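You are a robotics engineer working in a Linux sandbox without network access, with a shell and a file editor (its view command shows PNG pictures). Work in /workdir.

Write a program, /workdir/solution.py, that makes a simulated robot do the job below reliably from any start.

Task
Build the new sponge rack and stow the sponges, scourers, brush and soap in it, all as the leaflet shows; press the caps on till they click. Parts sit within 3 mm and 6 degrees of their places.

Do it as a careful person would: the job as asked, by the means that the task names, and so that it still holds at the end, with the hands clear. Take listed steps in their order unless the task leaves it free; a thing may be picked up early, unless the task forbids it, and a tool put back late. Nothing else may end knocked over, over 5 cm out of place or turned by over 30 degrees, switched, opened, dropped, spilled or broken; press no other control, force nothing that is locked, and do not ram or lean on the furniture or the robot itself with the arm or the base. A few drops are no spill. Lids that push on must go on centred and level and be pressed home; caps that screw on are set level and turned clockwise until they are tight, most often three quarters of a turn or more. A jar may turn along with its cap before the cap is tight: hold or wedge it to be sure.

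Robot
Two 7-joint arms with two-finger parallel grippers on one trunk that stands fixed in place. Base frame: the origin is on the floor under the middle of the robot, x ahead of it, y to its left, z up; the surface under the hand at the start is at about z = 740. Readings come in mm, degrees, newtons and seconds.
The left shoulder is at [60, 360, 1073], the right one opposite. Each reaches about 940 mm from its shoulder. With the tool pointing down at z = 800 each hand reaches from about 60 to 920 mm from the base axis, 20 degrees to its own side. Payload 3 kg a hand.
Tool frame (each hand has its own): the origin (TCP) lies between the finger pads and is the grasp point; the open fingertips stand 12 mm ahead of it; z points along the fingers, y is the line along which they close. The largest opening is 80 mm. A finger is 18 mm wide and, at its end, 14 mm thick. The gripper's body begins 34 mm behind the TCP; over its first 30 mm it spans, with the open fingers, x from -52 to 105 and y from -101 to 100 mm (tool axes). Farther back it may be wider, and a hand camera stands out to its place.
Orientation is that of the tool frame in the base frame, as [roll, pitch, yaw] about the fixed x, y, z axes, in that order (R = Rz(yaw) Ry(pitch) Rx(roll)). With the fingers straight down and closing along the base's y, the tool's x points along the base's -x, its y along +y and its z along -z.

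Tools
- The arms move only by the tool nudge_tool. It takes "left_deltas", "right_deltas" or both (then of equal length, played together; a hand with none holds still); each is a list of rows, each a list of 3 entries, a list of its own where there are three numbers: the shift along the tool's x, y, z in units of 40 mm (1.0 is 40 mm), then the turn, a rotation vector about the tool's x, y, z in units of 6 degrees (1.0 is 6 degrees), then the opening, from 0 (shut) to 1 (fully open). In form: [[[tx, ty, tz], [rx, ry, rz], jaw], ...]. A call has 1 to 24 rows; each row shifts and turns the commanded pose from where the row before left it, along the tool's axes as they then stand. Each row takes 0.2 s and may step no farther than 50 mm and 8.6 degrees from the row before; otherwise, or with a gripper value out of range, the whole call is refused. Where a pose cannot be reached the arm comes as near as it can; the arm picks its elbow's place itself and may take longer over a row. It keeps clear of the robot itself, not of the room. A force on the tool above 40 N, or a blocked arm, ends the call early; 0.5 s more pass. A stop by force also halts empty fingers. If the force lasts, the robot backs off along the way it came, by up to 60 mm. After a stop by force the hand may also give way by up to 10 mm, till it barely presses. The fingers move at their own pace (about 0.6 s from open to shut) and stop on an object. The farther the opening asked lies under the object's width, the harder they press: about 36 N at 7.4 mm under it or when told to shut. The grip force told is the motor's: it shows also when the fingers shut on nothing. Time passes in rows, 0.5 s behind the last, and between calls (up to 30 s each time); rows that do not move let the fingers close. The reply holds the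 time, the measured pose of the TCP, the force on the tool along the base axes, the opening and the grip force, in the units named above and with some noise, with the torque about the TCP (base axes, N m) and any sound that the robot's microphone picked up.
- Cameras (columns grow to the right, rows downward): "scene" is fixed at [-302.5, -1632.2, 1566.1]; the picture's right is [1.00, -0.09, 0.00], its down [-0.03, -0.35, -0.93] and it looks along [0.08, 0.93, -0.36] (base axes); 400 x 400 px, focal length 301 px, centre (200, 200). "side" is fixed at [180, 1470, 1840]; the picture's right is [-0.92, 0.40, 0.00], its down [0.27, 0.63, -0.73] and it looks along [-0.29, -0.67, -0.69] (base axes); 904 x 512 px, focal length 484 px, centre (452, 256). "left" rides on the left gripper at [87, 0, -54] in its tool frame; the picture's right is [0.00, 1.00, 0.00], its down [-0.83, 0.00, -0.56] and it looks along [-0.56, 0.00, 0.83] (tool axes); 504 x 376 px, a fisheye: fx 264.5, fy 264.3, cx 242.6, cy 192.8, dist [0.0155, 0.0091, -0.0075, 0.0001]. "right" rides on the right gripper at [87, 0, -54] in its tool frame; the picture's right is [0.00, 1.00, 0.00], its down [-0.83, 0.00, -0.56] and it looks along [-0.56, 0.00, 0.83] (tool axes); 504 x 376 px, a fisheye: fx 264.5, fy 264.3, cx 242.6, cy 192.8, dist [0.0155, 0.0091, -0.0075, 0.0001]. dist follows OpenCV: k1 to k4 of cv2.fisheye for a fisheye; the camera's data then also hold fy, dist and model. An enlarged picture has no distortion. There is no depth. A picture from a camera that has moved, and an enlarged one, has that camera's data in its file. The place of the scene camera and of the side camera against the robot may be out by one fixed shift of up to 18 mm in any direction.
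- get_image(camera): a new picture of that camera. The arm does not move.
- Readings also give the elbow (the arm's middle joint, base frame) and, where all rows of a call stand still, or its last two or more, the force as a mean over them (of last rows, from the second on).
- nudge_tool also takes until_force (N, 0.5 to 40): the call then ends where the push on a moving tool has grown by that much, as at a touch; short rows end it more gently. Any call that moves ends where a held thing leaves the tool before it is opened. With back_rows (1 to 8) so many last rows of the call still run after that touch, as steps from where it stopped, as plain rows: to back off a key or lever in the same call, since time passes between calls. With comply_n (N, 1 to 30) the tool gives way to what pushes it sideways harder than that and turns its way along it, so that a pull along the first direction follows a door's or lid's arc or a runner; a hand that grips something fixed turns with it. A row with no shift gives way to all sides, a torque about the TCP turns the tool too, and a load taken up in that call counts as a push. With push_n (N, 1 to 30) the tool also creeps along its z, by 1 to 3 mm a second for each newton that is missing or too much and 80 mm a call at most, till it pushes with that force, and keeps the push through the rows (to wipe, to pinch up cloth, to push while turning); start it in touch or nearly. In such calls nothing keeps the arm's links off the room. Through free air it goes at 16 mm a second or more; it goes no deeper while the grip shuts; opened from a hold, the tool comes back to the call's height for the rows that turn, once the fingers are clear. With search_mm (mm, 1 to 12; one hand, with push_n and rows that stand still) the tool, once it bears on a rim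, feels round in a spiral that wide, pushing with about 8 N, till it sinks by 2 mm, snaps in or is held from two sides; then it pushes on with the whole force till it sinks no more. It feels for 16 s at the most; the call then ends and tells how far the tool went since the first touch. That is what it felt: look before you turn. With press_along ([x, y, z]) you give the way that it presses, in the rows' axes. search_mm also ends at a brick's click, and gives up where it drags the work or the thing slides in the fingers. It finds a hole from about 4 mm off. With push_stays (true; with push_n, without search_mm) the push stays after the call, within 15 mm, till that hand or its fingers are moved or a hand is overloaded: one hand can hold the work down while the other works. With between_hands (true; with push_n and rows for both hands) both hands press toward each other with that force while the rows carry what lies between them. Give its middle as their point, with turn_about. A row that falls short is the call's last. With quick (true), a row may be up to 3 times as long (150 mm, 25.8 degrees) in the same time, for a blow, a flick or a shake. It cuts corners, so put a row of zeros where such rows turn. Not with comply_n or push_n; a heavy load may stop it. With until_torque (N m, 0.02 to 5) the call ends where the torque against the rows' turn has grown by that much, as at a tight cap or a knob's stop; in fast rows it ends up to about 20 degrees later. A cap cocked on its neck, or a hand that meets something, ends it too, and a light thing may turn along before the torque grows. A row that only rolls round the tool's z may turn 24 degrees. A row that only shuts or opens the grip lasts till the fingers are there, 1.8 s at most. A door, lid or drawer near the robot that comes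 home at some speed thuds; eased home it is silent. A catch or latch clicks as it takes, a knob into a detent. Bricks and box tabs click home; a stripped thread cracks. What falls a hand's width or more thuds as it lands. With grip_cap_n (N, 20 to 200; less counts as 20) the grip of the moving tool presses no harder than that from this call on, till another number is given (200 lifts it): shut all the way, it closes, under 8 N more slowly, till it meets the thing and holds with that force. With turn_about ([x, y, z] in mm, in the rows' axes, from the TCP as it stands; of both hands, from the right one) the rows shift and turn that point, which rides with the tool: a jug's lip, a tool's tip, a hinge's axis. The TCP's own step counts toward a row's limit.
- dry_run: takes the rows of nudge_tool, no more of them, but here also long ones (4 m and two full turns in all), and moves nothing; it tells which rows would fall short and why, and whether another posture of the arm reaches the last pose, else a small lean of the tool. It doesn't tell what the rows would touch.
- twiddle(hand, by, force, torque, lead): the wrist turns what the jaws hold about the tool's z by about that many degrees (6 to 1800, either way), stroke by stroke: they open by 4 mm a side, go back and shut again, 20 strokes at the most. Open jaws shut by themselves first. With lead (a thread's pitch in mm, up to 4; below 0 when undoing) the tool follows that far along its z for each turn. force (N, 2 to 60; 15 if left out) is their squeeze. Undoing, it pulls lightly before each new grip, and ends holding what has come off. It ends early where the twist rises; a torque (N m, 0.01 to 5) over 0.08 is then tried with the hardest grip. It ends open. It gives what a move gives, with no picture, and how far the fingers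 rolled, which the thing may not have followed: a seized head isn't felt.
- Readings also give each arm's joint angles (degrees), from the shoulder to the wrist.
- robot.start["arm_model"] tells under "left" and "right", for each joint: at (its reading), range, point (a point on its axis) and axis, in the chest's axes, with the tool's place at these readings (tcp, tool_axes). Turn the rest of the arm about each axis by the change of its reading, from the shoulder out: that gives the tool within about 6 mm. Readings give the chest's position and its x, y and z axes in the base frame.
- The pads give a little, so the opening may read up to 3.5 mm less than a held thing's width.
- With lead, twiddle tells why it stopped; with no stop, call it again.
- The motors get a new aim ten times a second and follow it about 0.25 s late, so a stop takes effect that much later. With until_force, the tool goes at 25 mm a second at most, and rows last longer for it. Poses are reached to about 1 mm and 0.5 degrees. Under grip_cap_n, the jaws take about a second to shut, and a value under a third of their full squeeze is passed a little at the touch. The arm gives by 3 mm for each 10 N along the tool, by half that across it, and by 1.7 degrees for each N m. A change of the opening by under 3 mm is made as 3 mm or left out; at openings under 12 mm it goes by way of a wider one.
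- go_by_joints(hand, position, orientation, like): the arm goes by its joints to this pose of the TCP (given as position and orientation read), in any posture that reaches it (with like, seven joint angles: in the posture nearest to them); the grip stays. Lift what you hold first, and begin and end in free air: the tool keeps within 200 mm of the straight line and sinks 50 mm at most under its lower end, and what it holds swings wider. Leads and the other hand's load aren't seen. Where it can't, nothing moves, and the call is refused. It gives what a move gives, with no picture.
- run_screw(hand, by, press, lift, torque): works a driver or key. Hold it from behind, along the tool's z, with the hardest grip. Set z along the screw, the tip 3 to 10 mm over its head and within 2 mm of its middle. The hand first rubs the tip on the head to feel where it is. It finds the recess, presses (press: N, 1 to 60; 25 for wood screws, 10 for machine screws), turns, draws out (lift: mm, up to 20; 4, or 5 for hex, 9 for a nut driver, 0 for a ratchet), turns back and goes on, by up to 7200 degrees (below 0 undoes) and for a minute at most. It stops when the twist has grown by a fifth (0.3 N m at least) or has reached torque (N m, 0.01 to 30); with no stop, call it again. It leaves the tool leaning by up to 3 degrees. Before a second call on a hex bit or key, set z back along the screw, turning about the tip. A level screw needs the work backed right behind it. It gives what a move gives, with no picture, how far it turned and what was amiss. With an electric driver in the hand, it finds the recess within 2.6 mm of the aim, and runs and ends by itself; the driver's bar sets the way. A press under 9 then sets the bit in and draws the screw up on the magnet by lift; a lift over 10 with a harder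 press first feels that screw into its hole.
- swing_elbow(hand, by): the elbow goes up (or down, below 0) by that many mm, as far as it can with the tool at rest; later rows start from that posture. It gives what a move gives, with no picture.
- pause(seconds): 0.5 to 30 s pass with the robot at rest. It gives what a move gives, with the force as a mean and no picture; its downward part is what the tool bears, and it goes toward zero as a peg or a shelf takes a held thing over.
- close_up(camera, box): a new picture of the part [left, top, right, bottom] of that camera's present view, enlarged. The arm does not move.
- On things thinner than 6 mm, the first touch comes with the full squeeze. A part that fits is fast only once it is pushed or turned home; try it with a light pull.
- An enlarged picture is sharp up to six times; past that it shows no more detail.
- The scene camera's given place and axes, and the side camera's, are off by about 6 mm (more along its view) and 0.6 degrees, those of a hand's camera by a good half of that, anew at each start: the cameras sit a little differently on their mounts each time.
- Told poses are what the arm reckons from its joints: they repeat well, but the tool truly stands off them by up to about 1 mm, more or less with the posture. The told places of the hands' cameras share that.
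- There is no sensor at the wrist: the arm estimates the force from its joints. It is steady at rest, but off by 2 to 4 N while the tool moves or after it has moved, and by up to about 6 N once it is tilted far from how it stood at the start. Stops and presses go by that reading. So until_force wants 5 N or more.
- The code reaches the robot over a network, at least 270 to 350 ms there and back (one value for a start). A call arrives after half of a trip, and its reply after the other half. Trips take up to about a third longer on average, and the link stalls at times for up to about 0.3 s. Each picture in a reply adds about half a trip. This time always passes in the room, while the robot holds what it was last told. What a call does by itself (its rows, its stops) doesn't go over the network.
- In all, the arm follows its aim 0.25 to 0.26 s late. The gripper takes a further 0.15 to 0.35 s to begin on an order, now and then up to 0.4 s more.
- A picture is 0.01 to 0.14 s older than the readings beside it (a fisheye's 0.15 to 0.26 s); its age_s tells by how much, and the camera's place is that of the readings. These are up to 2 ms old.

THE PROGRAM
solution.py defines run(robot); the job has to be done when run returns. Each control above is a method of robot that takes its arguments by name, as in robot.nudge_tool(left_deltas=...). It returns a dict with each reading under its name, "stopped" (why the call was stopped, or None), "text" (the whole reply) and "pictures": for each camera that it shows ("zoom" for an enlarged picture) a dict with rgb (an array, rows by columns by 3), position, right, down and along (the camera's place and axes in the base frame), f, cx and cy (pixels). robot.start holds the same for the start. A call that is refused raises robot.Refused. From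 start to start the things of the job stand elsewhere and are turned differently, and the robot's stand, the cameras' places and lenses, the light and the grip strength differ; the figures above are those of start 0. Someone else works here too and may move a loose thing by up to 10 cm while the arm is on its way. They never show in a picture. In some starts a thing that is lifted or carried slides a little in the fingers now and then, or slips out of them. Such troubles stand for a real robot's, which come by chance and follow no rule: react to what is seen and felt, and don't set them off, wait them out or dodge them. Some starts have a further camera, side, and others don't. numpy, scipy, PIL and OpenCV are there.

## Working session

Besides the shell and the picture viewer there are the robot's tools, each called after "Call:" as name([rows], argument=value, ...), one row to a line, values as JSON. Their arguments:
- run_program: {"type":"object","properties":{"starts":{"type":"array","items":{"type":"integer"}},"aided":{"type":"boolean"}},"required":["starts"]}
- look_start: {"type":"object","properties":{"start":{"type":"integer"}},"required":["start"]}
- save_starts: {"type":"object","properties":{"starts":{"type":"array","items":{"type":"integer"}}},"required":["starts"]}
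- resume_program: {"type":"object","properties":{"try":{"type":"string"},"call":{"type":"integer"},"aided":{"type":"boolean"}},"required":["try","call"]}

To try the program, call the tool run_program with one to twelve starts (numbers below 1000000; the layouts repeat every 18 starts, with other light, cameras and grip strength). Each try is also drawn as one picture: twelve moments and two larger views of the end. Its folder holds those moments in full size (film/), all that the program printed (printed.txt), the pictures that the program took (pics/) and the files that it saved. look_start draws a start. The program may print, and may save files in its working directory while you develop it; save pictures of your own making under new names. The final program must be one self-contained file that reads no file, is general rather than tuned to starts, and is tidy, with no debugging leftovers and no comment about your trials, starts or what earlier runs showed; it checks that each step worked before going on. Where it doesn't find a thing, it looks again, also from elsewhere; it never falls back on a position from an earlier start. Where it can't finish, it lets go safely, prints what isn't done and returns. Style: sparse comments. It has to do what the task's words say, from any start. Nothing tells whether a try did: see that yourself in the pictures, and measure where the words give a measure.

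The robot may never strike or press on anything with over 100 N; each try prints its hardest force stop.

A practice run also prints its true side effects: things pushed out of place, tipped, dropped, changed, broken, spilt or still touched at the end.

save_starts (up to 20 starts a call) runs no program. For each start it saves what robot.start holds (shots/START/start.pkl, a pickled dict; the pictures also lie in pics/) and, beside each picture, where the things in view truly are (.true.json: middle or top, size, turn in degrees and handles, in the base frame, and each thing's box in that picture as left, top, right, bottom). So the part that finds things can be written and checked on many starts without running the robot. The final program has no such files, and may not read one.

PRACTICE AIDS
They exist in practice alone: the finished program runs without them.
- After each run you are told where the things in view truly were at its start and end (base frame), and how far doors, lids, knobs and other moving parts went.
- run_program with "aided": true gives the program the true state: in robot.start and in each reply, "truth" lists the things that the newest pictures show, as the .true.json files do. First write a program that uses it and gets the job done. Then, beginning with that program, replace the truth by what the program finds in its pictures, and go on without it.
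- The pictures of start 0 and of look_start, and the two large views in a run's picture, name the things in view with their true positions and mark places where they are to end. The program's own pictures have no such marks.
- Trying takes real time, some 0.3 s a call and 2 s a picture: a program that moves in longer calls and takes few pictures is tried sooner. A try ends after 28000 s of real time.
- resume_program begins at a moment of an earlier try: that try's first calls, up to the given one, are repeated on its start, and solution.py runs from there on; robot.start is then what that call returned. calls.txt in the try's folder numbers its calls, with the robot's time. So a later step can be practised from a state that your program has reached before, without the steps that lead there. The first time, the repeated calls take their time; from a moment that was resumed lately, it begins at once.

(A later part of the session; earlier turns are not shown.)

```bash
cd /workdir; cat src/a_geom.py src/c_parts.py src/d_arm.py
```

```text
import copy
import itertools
from contextlib import suppress
from dataclasses import dataclass, field

import cv2
import numpy as np
from scipy import ndimage
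from scipy.spatial import ConvexHull, cKDTree
from scipy.spatial.transform import Rotation

X, Y, Z = np.eye(3)
TABLE = 740.0
MAT = 750.0


class Trouble(Exception):
    """A step did not work out; it may be tried again."""


# ---------------------------------------------------------------- poses (4 x 4, mm, degrees)

def frame(axes=None, at=(0, 0, 0)):
    pose = np.eye(4)
    if axes is not None:
        pose[:3, :3] = axes
    pose[:3, 3] = at
    return pose


def shift(x=0.0, y=0.0, z=0.0):
    return frame(at=(x, y, z))


def turn(axis, degrees=1.0):
    return frame(cv2.Rodrigues(np.radians(np.multiply(axis, degrees, dtype=float)))[0])


def flat(x, y, z, yaw=0.0):
    return shift(x, y, z) @ turn(Z, yaw)


def inverse(pose):
    return frame(pose[:3, :3].T, -pose[:3, :3].T @ pose[:3, 3])


def apply(pose, points):
    return np.asarray(points, float) @ pose[:3, :3].T + pose[:3, 3]


def norm(v):
    return np.linalg.norm(v, axis=-1)


def unit(v):
    return v / np.maximum(norm(v), 1e-9)[..., None]


def rotvec(axes):
    return Rotation.from_matrix(axes[:3, :3]).as_rotvec(degrees=True)


def gap(a, b):
    """Distance and angle between two poses."""
    return norm(a[:3, 3] - b[:3, 3]), norm(rotvec(a[:3, :3] @ b[:3, :3].T))


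def angle(a, b):
    return np.degrees(np.arccos(np.clip(unit(a) @ unit(b), -1, 1)))


def heading(v):
    return np.degrees(np.arctan2(v[1], v[0]))


def wrap(degrees, period=360):
    return (degrees + period / 2) % period - period / 2


def swing(a, b):
    """The least turn that takes direction a to b."""
    axis = np.cross(a, b)
    return turn(unit(axis) if norm(axis) > 1e-6 else unit(np.cross(a, [0.6, 0.8, 0.1])), angle(a, b))


def varied(pose, v):
    """The pose shifted by v[:3] and turned by v[3:], along its own axes."""
    return pose @ shift(*v[:3]) @ turn(v[3:])


def about(centre, change):
    """The change, made in the frame centre."""
    return centre @ change @ inverse(centre)


def tilt(pose):
    return angle(pose[:3, 2], Z)


def raised(pose, height):
    return shift(z=height) @ pose


def tool_down(at, yaw=0.0, lean=0.0):
    """Fingers down, the camera looking along yaw; lean swings the fingers that way."""
    return flat(*at, yaw) @ turn(Y, 180 - lean)


# ---------------------------------------------------------------- the parts (origin: middle of the underside)

def ring(radius, z, n=48):
    t = np.linspace(0, 2 * np.pi, n + 1)
    return np.column_stack([radius * np.cos(t), radius * np.sin(t), np.full(n + 1, float(z))])


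def lathe(*profile):
    return np.vstack([ring(r, z) for r, z in profile])


def oblong(a, b, corner, z):
    """A closed line round a rectangle of half sides a and b."""
    arcs = ring(corner, z, 24)
    sides = ((1, 1), (-1, 1), (-1, -1), (1, -1))
    line = np.vstack([arcs[6 * k:6 * k + 7] + [i * (a - corner), j * (b - corner), 0] for k, (i, j) in enumerate(sides)])
    return np.vstack([line, line[:1]])


def box(xs, ys, zs):
    return np.array(list(itertools.product(xs, ys, zs)), float)


@dataclass(eq=False)
class Kind:
    name: str
    shape: Shape
    period: int = 180           # degrees of turn after which it looks the same; 0 if it is round
    holds: tuple = ()           # (point between the pads, the hand's heading or None for any, width)
    soft: bool = False          # it gives in the grip
    rolls: bool = False         # it may lie on its side
    falls: bool = False         # after a fall it may lie on its side
    ball: bool = False          # its outline does not tell how it is turned
    airy: bool = False          # one can see through it
    good: float = 0.3           # the share of its edges that agree where it truly is
    rough: float = 0.5          # how well its outline is known
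    sketch: Shape = None        # as much of its shape as it takes to search for it

    def __post_init__(self):
        self.low, self.high = self.shape.points.min(0), self.shape.points.max(0)
        self.middle = np.array([0, 0, self.high[2] / 2])
        self.size = norm(self.shape.points - self.middle).max()
        self.cloud = self.shape.cloud(max(4, self.size / 35))
        self.sketch = self.sketch or self.shape
        self.hull = self.shape.points[ConvexHull(self.shape.points).vertices]

    def turn_for(self, distance):
        """The turn, in degrees, that moves its outline about that far."""
        return 0 if self.ball else min(np.degrees(distance / self.size), 20)

    def lies(self, level, fallen=False):
        """The ways it can rest at that level, upright or on its side."""
        step = min(np.degrees(8 / self.size), 30)
        if not fallen:
            return [flat(0, 0, level, yaw) for yaw in np.arange(0, self.period or 1, 30 if self.rolls else step)]
        on_side = shift(z=self.high[1]) @ turn(X, 90) @ shift(*-self.middle)
        return [flat(0, 0, level, yaw) @ on_side for yaw in np.arange(0, 180 if self.period == 180 else 360, step)]

    def doubts(self, pose):
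        """Turns about its middle that a rough look may have missed."""
        axis = pose[:3, 2]
        if self is SOAP:
            return [turn(axis, degrees) for degrees in range(20, 360, 20)]
        if self is CAP:
            return [swing(axis, way) for way in box(*[(-1, 0, 1)] * 3) if way.any()]
        if self.rolls:
            return [turn(way, degrees) for way in (X, Y) for degrees in (-20, 20)]
        return []


def base_shape():
    def rib(x, y, a, b):
        return np.vstack([oblong(a, b, 0.8, 7), oblong(a, b, 0.8, 12.2), oblong(a - 0.7, b - 0.7, 0.3, 13)]) + [x, y, 0]

    shape = Shape().rim(oblong(150, 55, 0.3, 7), Z).body(box((-40, 40), (-55, -49.5), (7, 13.7)), 'teal')
    shape.body(rib(114, 0, 1.7, 30), 'dark').body(rib(-114, 0, 1.7, 30), 'dark')
    for i in (1, -1):
        shape.body(rib(i * 80, 45.8, 20, 1.7), 'dark').body(rib(i * 80, -45.8, 20, 1.7), 'dark')
        shape.body(lathe((12.5, 7), (12.5, 27)) + i * PITCH * X, None)
        for radius, z in (12.5, 27), (10.3, 27), (8.5, 25.2):
            shape.rim(ring(radius, z) + i * PITCH * X, Z)
    return shape


def leaflet_shape(height, rows):
    lean = shift(z=6.5) @ turn(X, 60)
    shape = Shape().rim(apply(lean, [(-210, height, 0), (-210, 0, 0), (210, 0, 0), (210, height, 0)]))
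    for x in np.linspace(-201, 201, 5):
        shape.wire(*apply(lean, [(x, 3, 0), (x, 3 + 88.3 * rows, 0)]), 0.6, 'dark')
    for y in 3 + 88.3 * np.arange(rows + 1):
        shape.wire(*apply(lean, [(-201, y, 0), (201, y, 0)]), 0.6, 'dark')
    board = apply(lean, box((-211, 211), (0, 300), (-6, 0)))
    return shape.add('wire', board, None).add('wire', box((-211, 211), (0, 190), (0, 4)), None)


def pan_shape():
    shape = Shape().rim(oblong(110.4, 42.2, 8.6, 16), Z).rim(oblong(108.4, 40.2, 6.6, 16), Z)
    return shape.rim(oblong(109.5, 41.3, 8, 8), cue=None).rim(oblong(108.5, 40.2, 7, 0), cue=None)


def post_shape(shoulder, top):
    shape = Shape().body(lathe((7.3, 0), (8, 0.7), (8, shoulder - 0.5), (7.5, shoulder)))
    return shape.body(lathe((5, shoulder), (5, top - 1.5), (3.5, top))).rim(ring(3.5, top), Z)


def basket(name, dividers):
    shape = Shape()
    for i in (1, -1):
        shape.body(lathe((9.5, 16), (9.5, 30)) + i * PITCH * X).rim(ring(5.5, 30) + i * PITCH * X, Z)
    for z, i in itertools.product((28.5, 16.5, 1.6), (1, -1)):
        shape.wire((-112, i * 46.1, z), (112, i * 46.1, z), 1.35).wire((i * 116, -42, z), (i * 116, 42, z), 1.35)
    for x, z in itertools.product(dividers, (16.5, 28.5)):
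        shape.wire((x, -43, z), (x, 43, z), 1.2)
    sketch = Shape().body(box((-116, 116), (-46, 46), (2, 28)), 'mesh')
    return Kind(f'{name} basket', shape, 180, [((0, 0, 22.5), 90, 2.4)], airy=True, good=0.4, sketch=sketch)


def sponge(colour, height):
    layers = (41.6, 24.8, 0), (43.6, 26.8, 2), (43.6, 26.8, height - 8), (42.8, 25.9, height)
    shape = Shape().body(np.vstack([oblong(a, b, 5, z) for a, b, z in layers]), colour)
    holds = [((x, 0, height - 6), 0, 53) for x in (0, -10, 10)]
    return Kind(f'{colour} sponge', shape, 180, holds, soft=True, falls=True, good=0.55, rough=0.9)


def cap_shape():
    shape = Shape().body(lathe((10.1, 0), (10.6, 0.5), (10.6, 16.8), (9.9, 18.8), (8.1, 19.7)), 'teal')
    return shape.rim(ring(5, 0), -Z)


def soap_shape():
    shape = Shape().body(lathe((19, 0), (21.1, 2), (21.1, 62), (19, 67), (12.7, 74.7)))
    shape.body(lathe((10.7, 74.7), (10.7, 84.1)), 'teal').body(lathe((8.5, 94.5), (8.5, 99.8), (6.5, 102.8)), 'teal')
    return shape.body(Shape().wire((0, -5, 98.4), (0, -19.5, 97.4), 2.7).points, 'teal')


def brush_shape():
    shape = Shape().body(lathe((21, 22.3), (21, 28.2), (18, 31)), 'wood')
    shape.body(lathe((11.5, 31), (13, 52), (9, 56)), 'wood').rim(ring(9, 56), Z)
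    return shape.body(lathe((20, 0), (18, 22)), None)


def scourer_shape():
    t = np.radians(np.arange(-90, 91, 15))
    return Shape().body(lathe(*zip(7 + 16.8 * np.cos(t), 15.8 + 18.4 * np.sin(t))), 'grain')


PITCH = 134.0
BASE = Kind('base', base_shape(), 360, sketch=base_shape().only(slice(4)))
LEAFLET = Kind('leaflet', leaflet_shape(298, 3), 360, rough=1.5, sketch=leaflet_shape(95, 1).only(slice(-2)))
PAN = Kind('drip pan', pan_shape(), 180,
           [((x, y, z), 0, 2) for z in (14, 17) for x in (0, -22, 22, -44, 44) for y in (41, -41)],
           good=0.5, sketch=Shape().rim(oblong(110.4, 42.2, 8.6, 16), cue='light'))
SHORT_POST = Kind('short post', post_shape(40, 72), 0, [((0, 0, 39), None, 16)], rolls=True, good=0.5)
TALL_POST = Kind('tall post', post_shape(84, 108), 0, [((0, 0, 76), None, 16)], rolls=True, good=0.5)
SPONGE_BASKET, BRUSH_BASKET = basket('sponge', [0]), basket('brush', [0, -58, 58])
YELLOW, GREEN, RED, BLUE = sponge('yellow', 28), sponge('green', 28), sponge('red', 24), sponge('blue', 22)
CAP = Kind('cap', cap_shape(), 0, [((0, 0, 11), None, 21)], rolls=True, good=0.4, rough=0.35)
SOAP = Kind('soap', soap_shape(), 360, [((0, 0, 85), None, 21), ((0, 0, 50), None, 42)], rolls=True,
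            sketch=soap_shape().only(slice(1, None)))
BRUSH = Kind('brush', brush_shape(), 0, [((0, 0, 48.5), None, 25)], rolls=True)
SCOURER = Kind('scourer', scourer_shape(), 0, [((0, 0, 20), None, 44)], soft=True, ball=True, good=0.5, rough=1.5)
STOCK = [SPONGE_BASKET, BRUSH_BASKET, YELLOW, GREEN, RED, BLUE, BRUSH, SOAP, CAP, CAP, SCOURER, SCOURER,
         PAN, TALL_POST, TALL_POST, SHORT_POST, SHORT_POST]


# ---------------------------------------------------------------- the arms

OPEN, HIGH = 80.0, 1100.0
CAMERA = frame(np.column_stack([Y, [-0.8276, 0, -0.5613], [-0.5613, 0, 0.8276]]), (87, 0, -54))
PICTURE = np.array([504, 376])
HAND = np.array([((-25, 25), (-103, 103), (-112, -34)), ((-53, -24), (-19, 19), (-84, -43)),
                 ((25, 80), (-12, 12), (-98, -66)), ((74, 100), (-23, 23), (-84, -46)),
                 ((100, 115), (-23, 23), (-78, -52)), ((-47, 47), (-47, 47), (-280, -107)),
                 ((-20, 20), (-103, 103), (-160, -107))], float)


def finger_boxes(opening):
    parts = ((9, 0, 14, -6, 9), (7, 0, 13, 9, 12), (10, 8, 20, -15, -6), (11, 12, 26, -36, -15))
    return np.array([((-x, x), sorted((s * (opening / 2 + y0), s * (opening / 2 + y1))), (z0, z1))
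                     for s in (1, -1) for x, y0, y1, z0, z1 in parts])


def pads_shape(opening):
    line = np.array([(9.3, 1, 8.85), (9.3, 9.8, 8.85), (9.3, 9.8, -5.9), (9.3, 8.4, -5.9), (-9.3, 8.4, -5.9), (-9.3, 1, -5.9)])
    line[:, 1] += opening / 2
    return Shape().rim(line[::-1], cue='dark').rim(line * [1, -1, 1], cue='dark')


class Arm:
    def __init__(self, robot, side):
        self.robot, self.side = robot, side
        self.sign = 1 if side == 'left' else -1
        model = robot.start['arm_model'][side]
        chest = frame(np.transpose(robot.start['chest axes']), robot.start['chest position'])
        self.zero, self.limits = np.array(model['at']), np.array(model['range'])
        self.pivots = apply(chest, model['point'])
        self.axes = np.array(model['axis']) @ chest[:3, :3].T
        self.tcp = chest @ frame(np.transpose(model['tool_axes']), model['tcp'])
        self.shoulder = self.pivots[0]
        self.lens = robot.start['pictures'][side]
        self.mount = np.eye(4)
        self.heard = ''
        self.read(robot.start)
        self.aim = self.pose.copy()
        self.jaw = OPEN

    def read(self, reply):
        position, angles, force, width, joints = (
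            reply[f'{self.side}_{name}'] for name in ('position', 'orientation', 'force', 'width', 'joint angles'))
        self.pose = frame(Rotation.from_euler('xyz', angles, degrees=True).as_matrix(), position)
        self.force, self.width, self.joints, self.reply = np.array(force), width, np.array(joints), reply
        self.squeeze = reply[f'{self.side}_grasp_force']
        self.heard += str(reply.get('heard', ''))

    def call(self, control, **arguments):
        try:
            return getattr(self.robot, control)(**arguments)
        except self.robot.Refused as refusal:
            self.aim = self.pose.copy()
            raise Trouble(f'{control} was refused: {refusal}') from None

    def chain(self, joints):
        """The tool's pose, and each joint's pivot and axis."""
        turns = Rotation.from_rotvec(self.axes * (joints - self.zero)[:, None], degrees=True).as_matrix()
        axes, at, pivots, spins = np.eye(3), np.zeros(3), np.empty((7, 3)), np.empty((7, 3))
        for k, step in enumerate(turns):
            pivots[k], spins[k] = axes @ self.pivots[k] + at, axes @ self.axes[k]
            axes = axes @ step
            at = pivots[k] - axes @ self.pivots[k]
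        return frame(axes, at) @ self.tcp, pivots, spins

    def reach(self, goal, joints, rounds=8, margin=3, eased=0):
        """Joint angles for the goal, by the least motion from these, or None."""
        low, high = self.limits[:, 0] + margin, self.limits[:, 1] - margin
        low[3] += 18
        low, high = np.minimum(low, joints), np.maximum(high, joints)
        for k in range(rounds):
            pose, pivots, axes = self.chain(joints)
            error = np.append((goal[:3, 3] - pose[:3, 3]) / 300, np.radians(rotvec(goal[:3, :3] @ pose[:3, :3].T)))
            if k and norm(error) < 0.004:
                return joints
            jacobian = np.vstack([np.cross(axes, pose[:3, 3] - pivots).T / 300, axes.T])
            pseudo = jacobian.T @ np.linalg.inv(jacobian @ jacobian.T + 1e-4 * np.eye(6))
            ease = (self.zero - joints) * [1, 1, 1, 1, 1, 1, 0] * (0.1 if k < eased else 0)
            step = np.degrees(pseudo @ error) + ease - pseudo @ jacobian @ ease
            joints = np.clip(joints + step / max(1, abs(step).max() / 20), low, high)
        return None

    def posture(self, goal):
        """Joint angles for the goal, wherever the arm comes from, or None."""
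        if norm(apply(goal, -210 * Z) - self.shoulder) > 800:
            return None
        bearing = heading(goal[:3, 3] - self.shoulder)
        swung = wrap(bearing - heading(self.tcp[:3, 3] - self.shoulder))
        roll = wrap(heading(goal[:3, 1]) - heading(self.tcp[:3, 1]) - swung)
        seed = self.zero + [swung * np.sign(self.axes[0, 2]), 0, 0, 0, 0, 0, roll * np.sign(self.axes[6, 2])]
        middle = self.limits[6].mean()
        seed[6] = middle + np.clip(wrap(seed[6] - middle), -150, 150)
        return self.reach(goal, seed, 20, 7, 5)

    def aloft(self, tool):
        """A pose high above that one, at an easy reach."""
        way = (tool[:3, 3] - self.shoulder) * [1, 1, 0]
        spot = self.shoulder * [1, 1, 0] + unit(way) * np.clip(norm(way), 380, 520) + HIGH * Z
        return tool_down(spot, heading(tool[:3, 1]) - 90)

    def balls(self, joints):
        """Centres and radii of balls that hold the wrist and the forearm."""
        _, pivots, axes = self.chain(joints)
        wrist, elbow = pivots[5], pivots[3]
        centres = [wrist + axes[5] * k for k in (-55, 0, 55)] + [wrist + (elbow - wrist) * k for k in (0.3, 0.6, 1)]
        return np.array(centres), np.array([66, 72, 66, 85, 75, 75])

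    def send(self, poses, **options):
        """Plays the poses as rows; tells whether all of them ran."""
        for k in range(0, len(poses), 24):
            rows = []
            for pose in poses[k:k + 24]:
                step = inverse(self.aim) @ pose
                rows.append([(step[:3, 3] / 40).tolist(), (rotvec(step) / 6).tolist(), self.jaw / OPEN])
                self.aim = pose
            self.read(self.call('nudge_tool', **{f'{self.side}_deltas': rows}, **options))
            if self.reply['stopped']:
                self.aim = self.pose.copy()
                return False
        return True

    def follow(self, poses, stride=30.0, **options):
        rows = [row for a, b in zip([self.aim] + poses, poses) for row in between(a, b, stride)]
        return self.send(rows, **options)

    def go(self, *poses, stride=30.0):
        """Moves through free air and makes sure of getting there."""
        poses = list(poses)
        for _ in range(3):
            if not self.follow(poses, stride):
                raise Trouble(f'the {self.side} arm was stopped: {self.reply["stopped"]}')
            far, twisted = gap(self.pose, self.aim)
            if far < 2 and twisted < 1:
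                return
            self.aim, poses = self.pose.copy(), poses[-1:]
        if far > 4 or twisted > 2:
            raise Trouble(f'the {self.side} arm fell short')

    def rejoin(self, goal):
        """Goes to the goal by the joints, into the usual posture."""
        angles = Rotation.from_matrix(goal[:3, :3]).as_euler('xyz', degrees=True)
        usual = self.posture(goal)
        self.read(self.call('go_by_joints', hand=self.side, position=goal[:3, 3].tolist(), orientation=angles.tolist(),
                            like=(self.zero if usual is None else usual).tolist()))
        self.aim = self.pose.copy()

    def feel(self, goal, force=7.0, stride=3.0):
        """Moves slowly to the goal; tells whether it got there without a touch."""
        return self.follow([goal], stride, until_force=force)

    def grip(self, opening, force=200):
        self.jaw = float(np.clip(opening, 0, OPEN))
        if not self.send([self.aim] * 3, grip_cap_n=force):
            self.send([self.aim] * 2)

    def zoom(self, low, high, distance=400.0):
        reply = self.call('close_up', camera=self.side, box=[int(n) for n in (*low, *high)])
        return View(reply['pictures']['zoom'], self.mount, distance)

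    def look(self, points, margin=8.0, hide_fingers=True, sharp=False):
        """An enlarged picture of the place where the points are."""
        local = apply(inverse(self.pose @ CAMERA @ self.mount), points)
        sideways = norm(local[:, :2]) + 1e-9
        off = np.arctan2(sideways, local[:, 2])
        bent = off * (1 + np.polyval([*self.lens['dist'][::-1], 0], off ** 2))
        pixels = local[:, :2] * (bent / sideways * self.lens['f'])[:, None] + [self.lens['cx'], self.lens['cy']]
        pad = margin * self.lens['f'] / norm(local).min()
        low, high = pixels.min(0) - pad, pixels.max(0) + pad
        grow = np.maximum(70 - (high - low), 0) / 2
        low, high = (np.clip(corner, 8, PICTURE - 8).round() for corner in (low - grow, high + grow))
        if (high - low).min() < 30:
            raise Trouble(f'the {self.side} camera does not face its mark')
        view = self.zoom(low, high, max(local[:, 2].mean(), 60))
        if sharp:
            size = (high - low) * 0.53
            corners = box(*np.transpose([low, high - size]), (0,))[:, :2]
            view.sharpen([self.zoom(corner, corner + size) for corner in corners])
        if hide_fingers:
            boxes = np.append(finger_boxes(self.width), [((-25, 25), (-70, 70), (-50, -34))], 0) + [-0.7, 0.7]
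            for sides in boxes:
                view.hide(apply(view.told @ inverse(CAMERA), box(*sides)))
        return view


def between(a, b, stride, twist=7.0):
    far, twisted = gap(a, b)
    count = int(max(1, np.ceil(far / stride - 0.01), np.ceil(twisted / twist - 0.01)))
    spin = rotvec(inverse(a) @ b)
    return [frame((a @ turn(spin * t))[:3, :3], a[:3, 3] + (b - a)[:3, 3] * t) for t in np.arange(1, count + 1) / count]


def sweep(a, b, pivot, long_way):
    """Poses from a to b on an arc round the pivot, turning about the vertical the short or the long way."""
    _, _, z, w = Rotation.from_matrix(b[:3, :3] @ a[:3, :3].T).as_quat()
    yaw = wrap(2 * np.degrees(np.arctan2(z, w)))
    yaw -= long_way * np.copysign(360, yaw)
    lean = rotvec(inverse(a) @ turn(Z, -yaw) @ b)
    ends = [np.array([norm((p[:3, 3] - pivot)[:2]), heading(p[:3, 3] - pivot), p[2, 3]]) for p in (a, b)]
    count = int(max(1, np.ceil(gap(a, b)[0] / 27), np.ceil(np.hypot(yaw, norm(lean)) / 6.8)))
    poses = []
    for t in np.arange(1, count + 1) / count:
        radius, bearing, height = ends[0] + (ends[1] - ends[0]) * t
        at = apply(flat(*pivot[:2], height, bearing), radius * X)
        poses.append(frame((turn(Z, yaw * t) @ a @ turn(lean * t))[:3, :3], at))
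    return poses


class Space:
    """What is in the arms' way, as a cloud of points above a floor."""

    FAR = 25.0

    def __init__(self, clouds=(), floor=TABLE):
        self.points, self.floor = np.vstack([np.zeros((0, 3)), *clouds]), floor
        self.tree = cKDTree(self.points)

    def clearance(self, pose, boxes):
        """How far the boxes, given in that frame, stay from everything."""
        middles, halves = boxes.mean(2), np.diff(boxes)[..., 0] / 2
        centres = apply(pose, middles)
        least = min(self.FAR, (centres[:, 2] - halves @ abs(pose[2, :3])).min() - self.floor)
        for middle, half, near in zip(middles, halves, self.tree.query_ball_point(centres, norm(halves) + self.FAR)):
            if near:
                least = min(least, (abs((self.points[near] - pose[:3, 3]) @ pose[:3, :3] - middle) - half).max(1).min())
        return least

    def room(self, tool, opening, load=None):
        """The least clearance of the fingers, the hand and its load, a (kind, grip)."""
        least = self.clearance(tool, np.append(finger_boxes(opening), HAND, 0))
        if load:
            kind, grip = load
            least = min(least, self.clearance(tool @ inverse(grip), np.column_stack([kind.low, kind.high])[None]))
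        return least

    def spares(self, arm, joints):
        centres, radii = arm.balls(joints)
        return (centres[:, 2] - radii > TABLE + 20).all() and (self.tree.query(centres, distance_upper_bound=99)[0] > radii + 8).all()

    def trace(self, arm, joints, poses):
        """The joint angles after following the poses, or None if the arm can't."""
        for pose in poses:
            joints = arm.reach(pose, joints)
            if joints is None or not self.spares(arm, joints):
                return None
        return joints

    def route(self, arm, start, joints, goal, opening, load=None):
        """A clear way from start to goal, up, across and down. Gives its poses and, from joint angles, the last ones."""
        first, last = (min(14, self.room(pose, opening, load)) - 1 for pose in (start, goal))
        for long_way in False, True:
            for height in min(start[2, 3], goal[2, 3]) + np.array([0, 35, 70, 110, 160, 220, 290]):
                a, b = (raised(p, max(height - p[2, 3], 0)) for p in (start, goal))
                legs = between(start, a, 30), sweep(a, b, arm.shoulder, long_way), between(b, goal, 30)
                if any(self.room(p, opening, load) < needed for leg, needed in zip(legs, (first, 13, last)) for p in leg):
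                    continue
                poses = sum(legs, [])
                if joints is None:
                    return poses, None
                end = self.trace(arm, joints, poses)
                if end is not None:
                    return poses, end
        return None
```

```bash
cd /workdir; cat src/e_scene.py
```

```text
# ---------------------------------------------------------------- what lies where

@dataclass(eq=False)
class Thing:
    kind: Kind
    pose: np.ndarray = None
    placed: bool = False

    @property
    def centre(self):
        return apply(self.pose, self.kind.middle)

    def holds(self, point):
        local = apply(inverse(self.pose), point)
        return (local > self.kind.low - [0, 0, 12]).all() and (local < self.kind.high).all()

    def outline(self, margin=0.0):
        kind = self.kind
        return apply(self.pose, kind.hull + margin * unit(kind.hull - kind.middle))


class Scene:
    """Knows where the things are, and moves the hands' cameras to find out."""

    def __init__(self, robot):
        self.left, self.right = self.arms = Arm(robot, 'left'), Arm(robot, 'right')
        self.base, self.leaflet = Thing(BASE), Thing(LEAFLET)
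        self.stock = [Thing(kind) for kind in STOCK]
        self.floor = TABLE + 130
        self.mats, self.fixed = [], []
        self.active = self.left

    def known(self, *but):
        return [t for t in (self.base, self.leaflet, *self.stock) if t.pose is not None and t not in but]

    def space(self, *but):
        return Space([apply(t.pose, t.kind.cloud) for t in self.known(*but)] + self.fixed, self.floor)

    def travel(self, arm, goal, space=None, load=None):
        space = space or self.space()
        route = space.route(arm, arm.aim, arm.joints, goal, arm.width, load)
        if not route and not load:
            self.rearrange(arm, goal)
            route = space.route(arm, arm.aim, arm.joints, goal, arm.width)
        if not route:
            raise Trouble(f'no clear way for the {arm.side} arm')
        arm.go(*route[0])

    def rearrange(self, arm, goal):
        """Takes the empty hand high above everything, and by its joints to above the goal."""
        route = self.space().route(arm, arm.aim, None, arm.aloft(arm.aim), arm.width)
        if route and arm.follow(route[0]) and arm.pose[2, 3] > HIGH - 20:
            high = arm.aloft(goal)
            arm.rejoin(high if arm.posture(high) is not None else tool_down(high[:3, 3]))

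    def unwind(self, arm):
        """The elbow wanders as the arm works, and is brought back when it has gone far."""
        usual = arm.posture(arm.aim)
        if usual is not None and abs(usual - arm.joints).max() > 50:
            self.rearrange(arm, arm.aim)

    def park(self, arm):
        goal = tool_down((340, arm.sign * 600, HIGH), arm.sign * 40)
        if gap(arm.aim, goal)[0] > 10:
            self.unwind(arm)
            self.travel(arm, goal)

    def other(self, arm):
        return self.left if arm is self.right else self.right

    def use(self, arm):
        """One arm works at a time, the other waits at its side."""
        self.park(self.other(arm))
        self.active = arm
        self.unwind(arm)

    def viewpoint(self, arm, points, before=(), but=(), distance=None, steepness=62, facing=None):
        """Takes the camera to where it sees the points well, from another side than the views before."""
        self.use(arm)
        space, others = self.space(), self.space(*but).points
        centre = (points.min(0) + points.max(0)) / 2
        size = norm(points - centre).max()
        distance = distance or 150 + 1.25 * size
        probes = points[np.linspace(0, len(points) - 1, 24).astype(int)]
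        others = others[(norm(others - centre) < distance) & (others[:, 2] > max(points[:, 2].min(), MAT) + 2)]
        options = []
        for yaw, lean, above, further in itertools.product(range(-180, 180, 30), (0, -12, -24, 15), (8, 20), (1, 1.35, 1.7)):
            tool = tool_down((0, 0, 0), yaw, lean)
            sight = (tool @ CAMERA @ turn(X, above))[:3, 2]
            tool[:3, 3] = centre - sight * distance * further - (tool @ CAMERA)[:3, 3]
            local = apply(inverse(tool @ CAMERA), probes)
            down = np.degrees(np.arctan2(local[:, 1], local[:, 2]))
            far, twisted = gap(arm.aim, tool)
            cost = far / 25 + twisted / 8 + abs(90 - angle(sight, -Z) - steepness) + 50 * (further - 1)
            cost += 100 * np.mean((down < -37) | (down > 17)) + (0 if facing is None else abs(wrap(yaw - facing)))
            cost += sum(2.5 * max(0, 38 - angle(sight, centre - view.eye)) for view in before)
            options.append((cost + 150 * covered(probes, apply(tool, CAMERA[:3, 3]), others), tool))
        for _, tool in sorted(options, key=lambda option: option[0]):
            if space.room(tool, arm.width) > 14 and arm.posture(tool) is not None:
                route = space.route(arm, arm.aim, arm.joints, tool, arm.width)
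                if route:
                    arm.go(*route[0])
                    return
        raise Trouble(f'the {arm.side} camera finds no place to look from')

    def nearest(self, point):
        """The arm that is handier for the point, the working one if it will do."""
        return min(self.arms, key=lambda arm: norm(point - arm.shoulder) - 150 * (arm is self.active))

    def overview(self, x, y, steepness=90, facing=0, arm=None):
        square = box((-200, 0, 200), (-200, 0, 200), (0,)) + [x, y, MAT]
        arm = arm or self.nearest(square.mean(0))
        self.viewpoint(arm, square, (), self.known(), 460, steepness, facing)
        return arm.look(square, 50, sharp=True)

    def survey(self, aside=0):
        """Wide views of the whole worktop, from above and aslant."""
        views = []
        for arm, ys in (self.right, (-330, -150, 30)), (self.left, (690, 510, 330, 150)):
            for y in ys:
                views.append(self.overview(490 + aside, y, 90, aside, arm))
            for y in ys[-1] + arm.sign * np.array([40, 260]):
                views.append(self.overview(660 - aside, y, 58, aside, arm))
        return views

    def calibrate(self, arm, sights, spread, reach):
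        """Finds how the camera sits on the hand. The first six numbers move it about the pads."""
        start, pads = arm.mount.copy(), shift(*inverse(CAMERA)[:3, 3])

        def change(v):
            return about(pads, varied(np.eye(4), v[:6]))

        def as_seen(view, pose):
            return lambda v: about(view.told, inverse(change(v))) @ pose(v)

        v, share = adjust([(shape, view, as_seen(view, pose), slack) for shape, view, pose, slack in sights],
                          spread, reach, 0.4, 10)
        arm.mount[:] = change(v) @ start
        return v, share

    def calibrate_near(self, arm):
        self.viewpoint(arm, box((470, 570), arm.sign * 400 + np.array([-50, 50]), (MAT,)), distance=460, steepness=90, facing=0)
        sights = []
        for opening in 24, OPEN:
            arm.grip(opening)
            shape = pads_shape(arm.width)
            view = arm.look(apply(arm.pose, shape.points), 14, hide_fingers=False)
            sights.append((shape, view, lambda v, tool=view.told @ inverse(CAMERA): tool, 0.08))
        return self.calibrate(arm, sights, [4, 4, 6, 0.3, 0.3, 0.3], 6.0)[1]

    def calibrate_far(self, arm):
        base, views = self.base.pose, []
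        for x, half, distance in (0, 150, None), (0, 150, None), (-105, 45, 200), (105, 45, 200):
            points = apply(base, box((x - half, x + half), (-55, 55), (7, 27)))
            self.viewpoint(arm, points, views, [self.base], distance)
            views.append(arm.look(points, 15))
        sights = [(BASE.shape, view, lambda v: varied(base, v[6:]), 0.7) for view in views]
        v, share = self.calibrate(arm, sights, [0, 0, 0, 0.6, 0.6, 0.2, 6, 6, 1, 0, 0, 1.5], 6.0)
        self.base.pose = varied(base, v[6:])
        return share

    def take_stock(self):
        for thing in self.known():
            thing.pose = None
        for arm in self.arms:
            self.calibrate_near(arm)
        views = self.survey()
        for thing in self.base, self.leaflet:
            region = WORKTOP if thing is self.base else self.base.centre[:2] + [[60, -150], [260, 150]]
            lies = [flat(0, 0, TABLE, yaw) for yaw in range(-123, -56, 3)]
            found = self.candidates(thing, views, region, lies)
            if not found:
                views += self.survey(-60)
                found = self.candidates(thing, views, region, lies)
            if not found:
                raise Trouble(f'the {thing.kind.name} is not to be found')
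            thing.pose = found[0]
        for arm in self.right, self.left:
            self.calibrate_far(arm)
        for thing in self.stock:
            self.find(thing, views)
        for thing in self.stock:
            if thing.pose is None:
                self.search(thing)
        self.sort_baskets()
        self.map_ground(views)
        self.floor = TABLE

    def sort_baskets(self):
        """Of the two baskets, the brush basket is the one with three dividers."""
        lower, upper = (next(t for t in self.stock if t.kind is kind) for kind in (SPONGE_BASKET, BRUSH_BASKET))
        dividers = BRUSH_BASKET.shape.only(slice(-4, None))
        views = {t: self.locate(t) for t in (lower, upper)}
        shares = [fit(dividers, t.pose, views[t], t.pose, [0.3] * 3 + [0.1] * 3, 1.5, 0.5, 0.3)[1] for t in views]
        if shares[0] > shares[1]:
            lower.pose, upper.pose = upper.pose, lower.pose

    def map_ground(self, views):
        """Finds the mats, which are bluer than the table, and the collars that the posts stand in."""
        cells = grid(WORKTOP, MAT)
        total, count = np.zeros((2, *cells.shape[:2]))
        for arm in self.arms:
            plans = []
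            for view in (v.without(t.outline(3) for t in self.known()) for v in views if v.mount is arm.mount):
                pixels = view.project(cells)
                r, _, b = np.float32(sample(cv2.blur(view.rgb, (3, 3)), pixels)).transpose(2, 0, 1)
                warmth = contrast(r, b)
                plans.append(np.where(view.shows(pixels) & (abs(warmth) < 0.25), warmth, np.nan))
            between_both = np.nanpercentile(plans, (12, 70)).mean()
            total += np.nansum(np.array(plans) < between_both, 0)
            count += np.isfinite(plans).sum(0)
        patches, _ = ndimage.label(ndimage.binary_opening(total > 0.5 * count, iterations=2))
        standing = np.array([t.centre[:2] for t in self.stock if t.outline()[:, 2].min() > MAT - 3])
        for k in np.flatnonzero(np.bincount(patches.ravel())[1:] > 1500) + 1:
            middle, sides, yaw = cv2.minAreaRect(np.float32(cells[patches == k][:, :2]))
            pose, half = flat(*middle, MAT, yaw), np.array(sides) / 2
            if (abs(apply(inverse(pose), np.pad(standing, ((0, 0), (0, 1))))[:, :2]) < half).all(1).any():
                self.mats.append((pose, half))
                self.fixed.append(apply(pose, box(*(np.linspace(-h, h, int(h / 2.5)) for h in half), (0,))))
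        for thing in self.stock:
            if thing.kind in (SHORT_POST, TALL_POST) and tilt(thing.pose) < 20:
                self.fixed.append(apply(thing.pose, ring(12.5, 12, 24)))

    def candidates(self, thing, views, region, lies, bare=()):
        """Poses that the views speak for, best first. Other things are left out of the views, but for the bare ones."""
        kind = thing.kind
        hidden = self.known(thing, *bare)
        views = [view.without(t.outline(4) for t in hidden) for view in views]
        loose = [8, 8, 1, 0, 0, 3] if kind in (BASE, LEAFLET) else [8, 8, 5] + [kind.turn_for(12)] * 3
        found = []
        for guess, score in scan(kind.sketch, lies, views, region, 7):
            near = [view.cropped(apply(guess, kind.hull), 30) for view in views]
            pose, share = fit(kind.shape, guess, near, shift(*apply(guess, kind.middle)), loose, 9, max(kind.rough, 0.9), 1.0)
            found.append((share * np.sqrt(score), share, pose))
        poses, taken = [], [t.centre for t in self.known(thing)]
        for _, share, pose in sorted(found, key=lambda option: -option[0]):
            centre = apply(pose, kind.middle)
            apart = all(norm(centre - other) > 10 for other in taken) and not any(t.holds(centre) for t in hidden)
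            if apart and share > 0.6 * kind.good:
                poses.append(pose)
                taken.append(centre)
        return poses

    def find(self, thing, views, region=WORKTOP, anywhere=False):
        """Tries the likeliest places in the views from close by. Gives the close views of the one that holds."""
        kind = thing.kind
        bare = [t for t in self.known(thing) if t.kind in (BASE, PAN, SPONGE_BASKET, BRUSH_BASKET)] if anywhere else []
        levels = [TABLE + 7] + [t.pose[2, 3] + 3 for t in bare if t.placed and t.kind.airy]
        fallen = [False, True] if kind.rolls or (anywhere and kind.falls) else [False]
        for ways in [fallen] if kind in (CAP, SOAP) else [[way] for way in fallen]:
            lies = [lie for level in levels for way in ways for lie in kind.lies(level, way)]
            for pose in self.candidates(thing, views, region, lies, bare)[:3]:
                thing.pose = pose
                with suppress(Trouble):
                    close = self.measure(thing)
                    if close:
                        return close
        thing.pose = None

    def search(self, thing):
        """Looks for a thing round where it last was, then all over the worktop, then from elsewhere."""
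        floor, self.floor = self.floor, TABLE + 130
        last = None if thing.pose is None else thing.centre
        thing.pose, thing.placed = None, False
        try:
            for aside in None, 0, -60, 60:
                if aside is not None:
                    views, region = self.survey(aside), WORKTOP
                elif last is not None:
                    views, region = [self.overview(*last[:2], *how) for how in ((90, None), (60, None))], last[:2] + [[-170], [170]]
                else:
                    continue
                close = self.find(thing, views, region) or self.find(thing, views, region, anywhere=True)
                if close:
                    return close
            raise Trouble(f'the {thing.kind.name} is not to be found')
        finally:
            self.floor = floor

    def unblocked(self, thing, views):
        """The views without what solid things in front of this one cover."""
        solid = [t for t in self.known(thing, self.base, self.leaflet) if not t.kind.airy and norm(t.centre - thing.centre) < 250]
        return [view.without(t.outline(1) for t in solid if t.centre[2] > thing.centre[2] + 2
                             or norm(t.centre - view.eye) < norm(thing.centre - view.eye) - thing.kind.size) for view in views]

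    def refine(self, thing, views, reach=7.0, doubt=False):
        """The thing's pose as the views show it, and how well it fits."""
        kind, views = thing.kind, self.unblocked(thing, views)

        def best(guesses, near, leaning):
            spread = [near] * 3 + [kind.turn_for(near) * leaning] * 2 + [kind.turn_for(near)]
            return max((fit(kind.shape, guess, views, shift(*apply(guess, kind.middle)), spread, near, kind.rough)
                        for guess in guesses), key=lambda found: found[1])

        def hops(pose):
            return [pose] + [pose @ shift(*way) for way in ring(1.8, 0, 4)[:4] if kind in (PAN, SPONGE_BASKET, BRUSH_BASKET)]

        def levelled(pose):
            change = turn(unit(np.cross(Z, pose[:3, 2])), 90 * round(tilt(pose) / 90) - tilt(pose))
            return about(shift(*apply(pose, kind.middle)), change) @ pose

        near = min(4 * kind.rough, reach)
        doubts = [about(shift(*thing.centre), change) @ thing.pose for change in kind.doubts(thing.pose) if doubt]
        pose, _ = best([thing.pose] + doubts, reach, True)
        pose, share = best([thing.pose] + hops(pose), near, True)
        askew = gap(pose, levelled(pose))[1] / np.degrees(kind.rough / kind.size)
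        if askew < 16:
            level = best([levelled(thing.pose)] + hops(levelled(pose)), near, False)
            if level[1] > (0.7 if askew < 2 else 0.9 if askew < 8 else 1) * share:
                return level
        return pose, share

    def inspect(self, thing, arm=None):
        """Two close views of the thing, from different sides."""
        arm = arm or self.nearest(thing.centre)
        points, views = thing.outline(), []
        for _ in range(2):
            try:
                self.viewpoint(arm, points, views, [thing])
            except Trouble:
                arm = self.other(arm)
                self.viewpoint(arm, points, views, [thing])
            views.append(arm.look(points, 12))
        return views

    def measure(self, thing, arm=None):
        """Fixes the thing's pose from close by. Gives the views, or None if it is not there."""
        for _ in range(3):
            views, before = self.inspect(thing, arm), thing.centre
            pose, share = self.refine(thing, views, doubt=not thing.placed)
            if share < thing.kind.good * (0.7 if thing.placed else 1):
                return None
            thing.pose = pose
            if norm(thing.centre - before) < 12:
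                return views

    def locate(self, thing, arm=None):
        return (thing.pose is not None and self.measure(thing, arm)) or self.search(thing)


def covered(probes, eye, cloud):
    """The share of the probes that the cloud hides from the eye."""
    rays, reach = unit(probes - eye), norm(probes - eye)
    along = (cloud - eye) @ rays.T
    aside = ((cloud - eye) ** 2).sum(1)[:, None] - along ** 2
    return np.mean(np.minimum(((aside < 9) & (along < reach - 6)).sum(0), 3)) / 3
```

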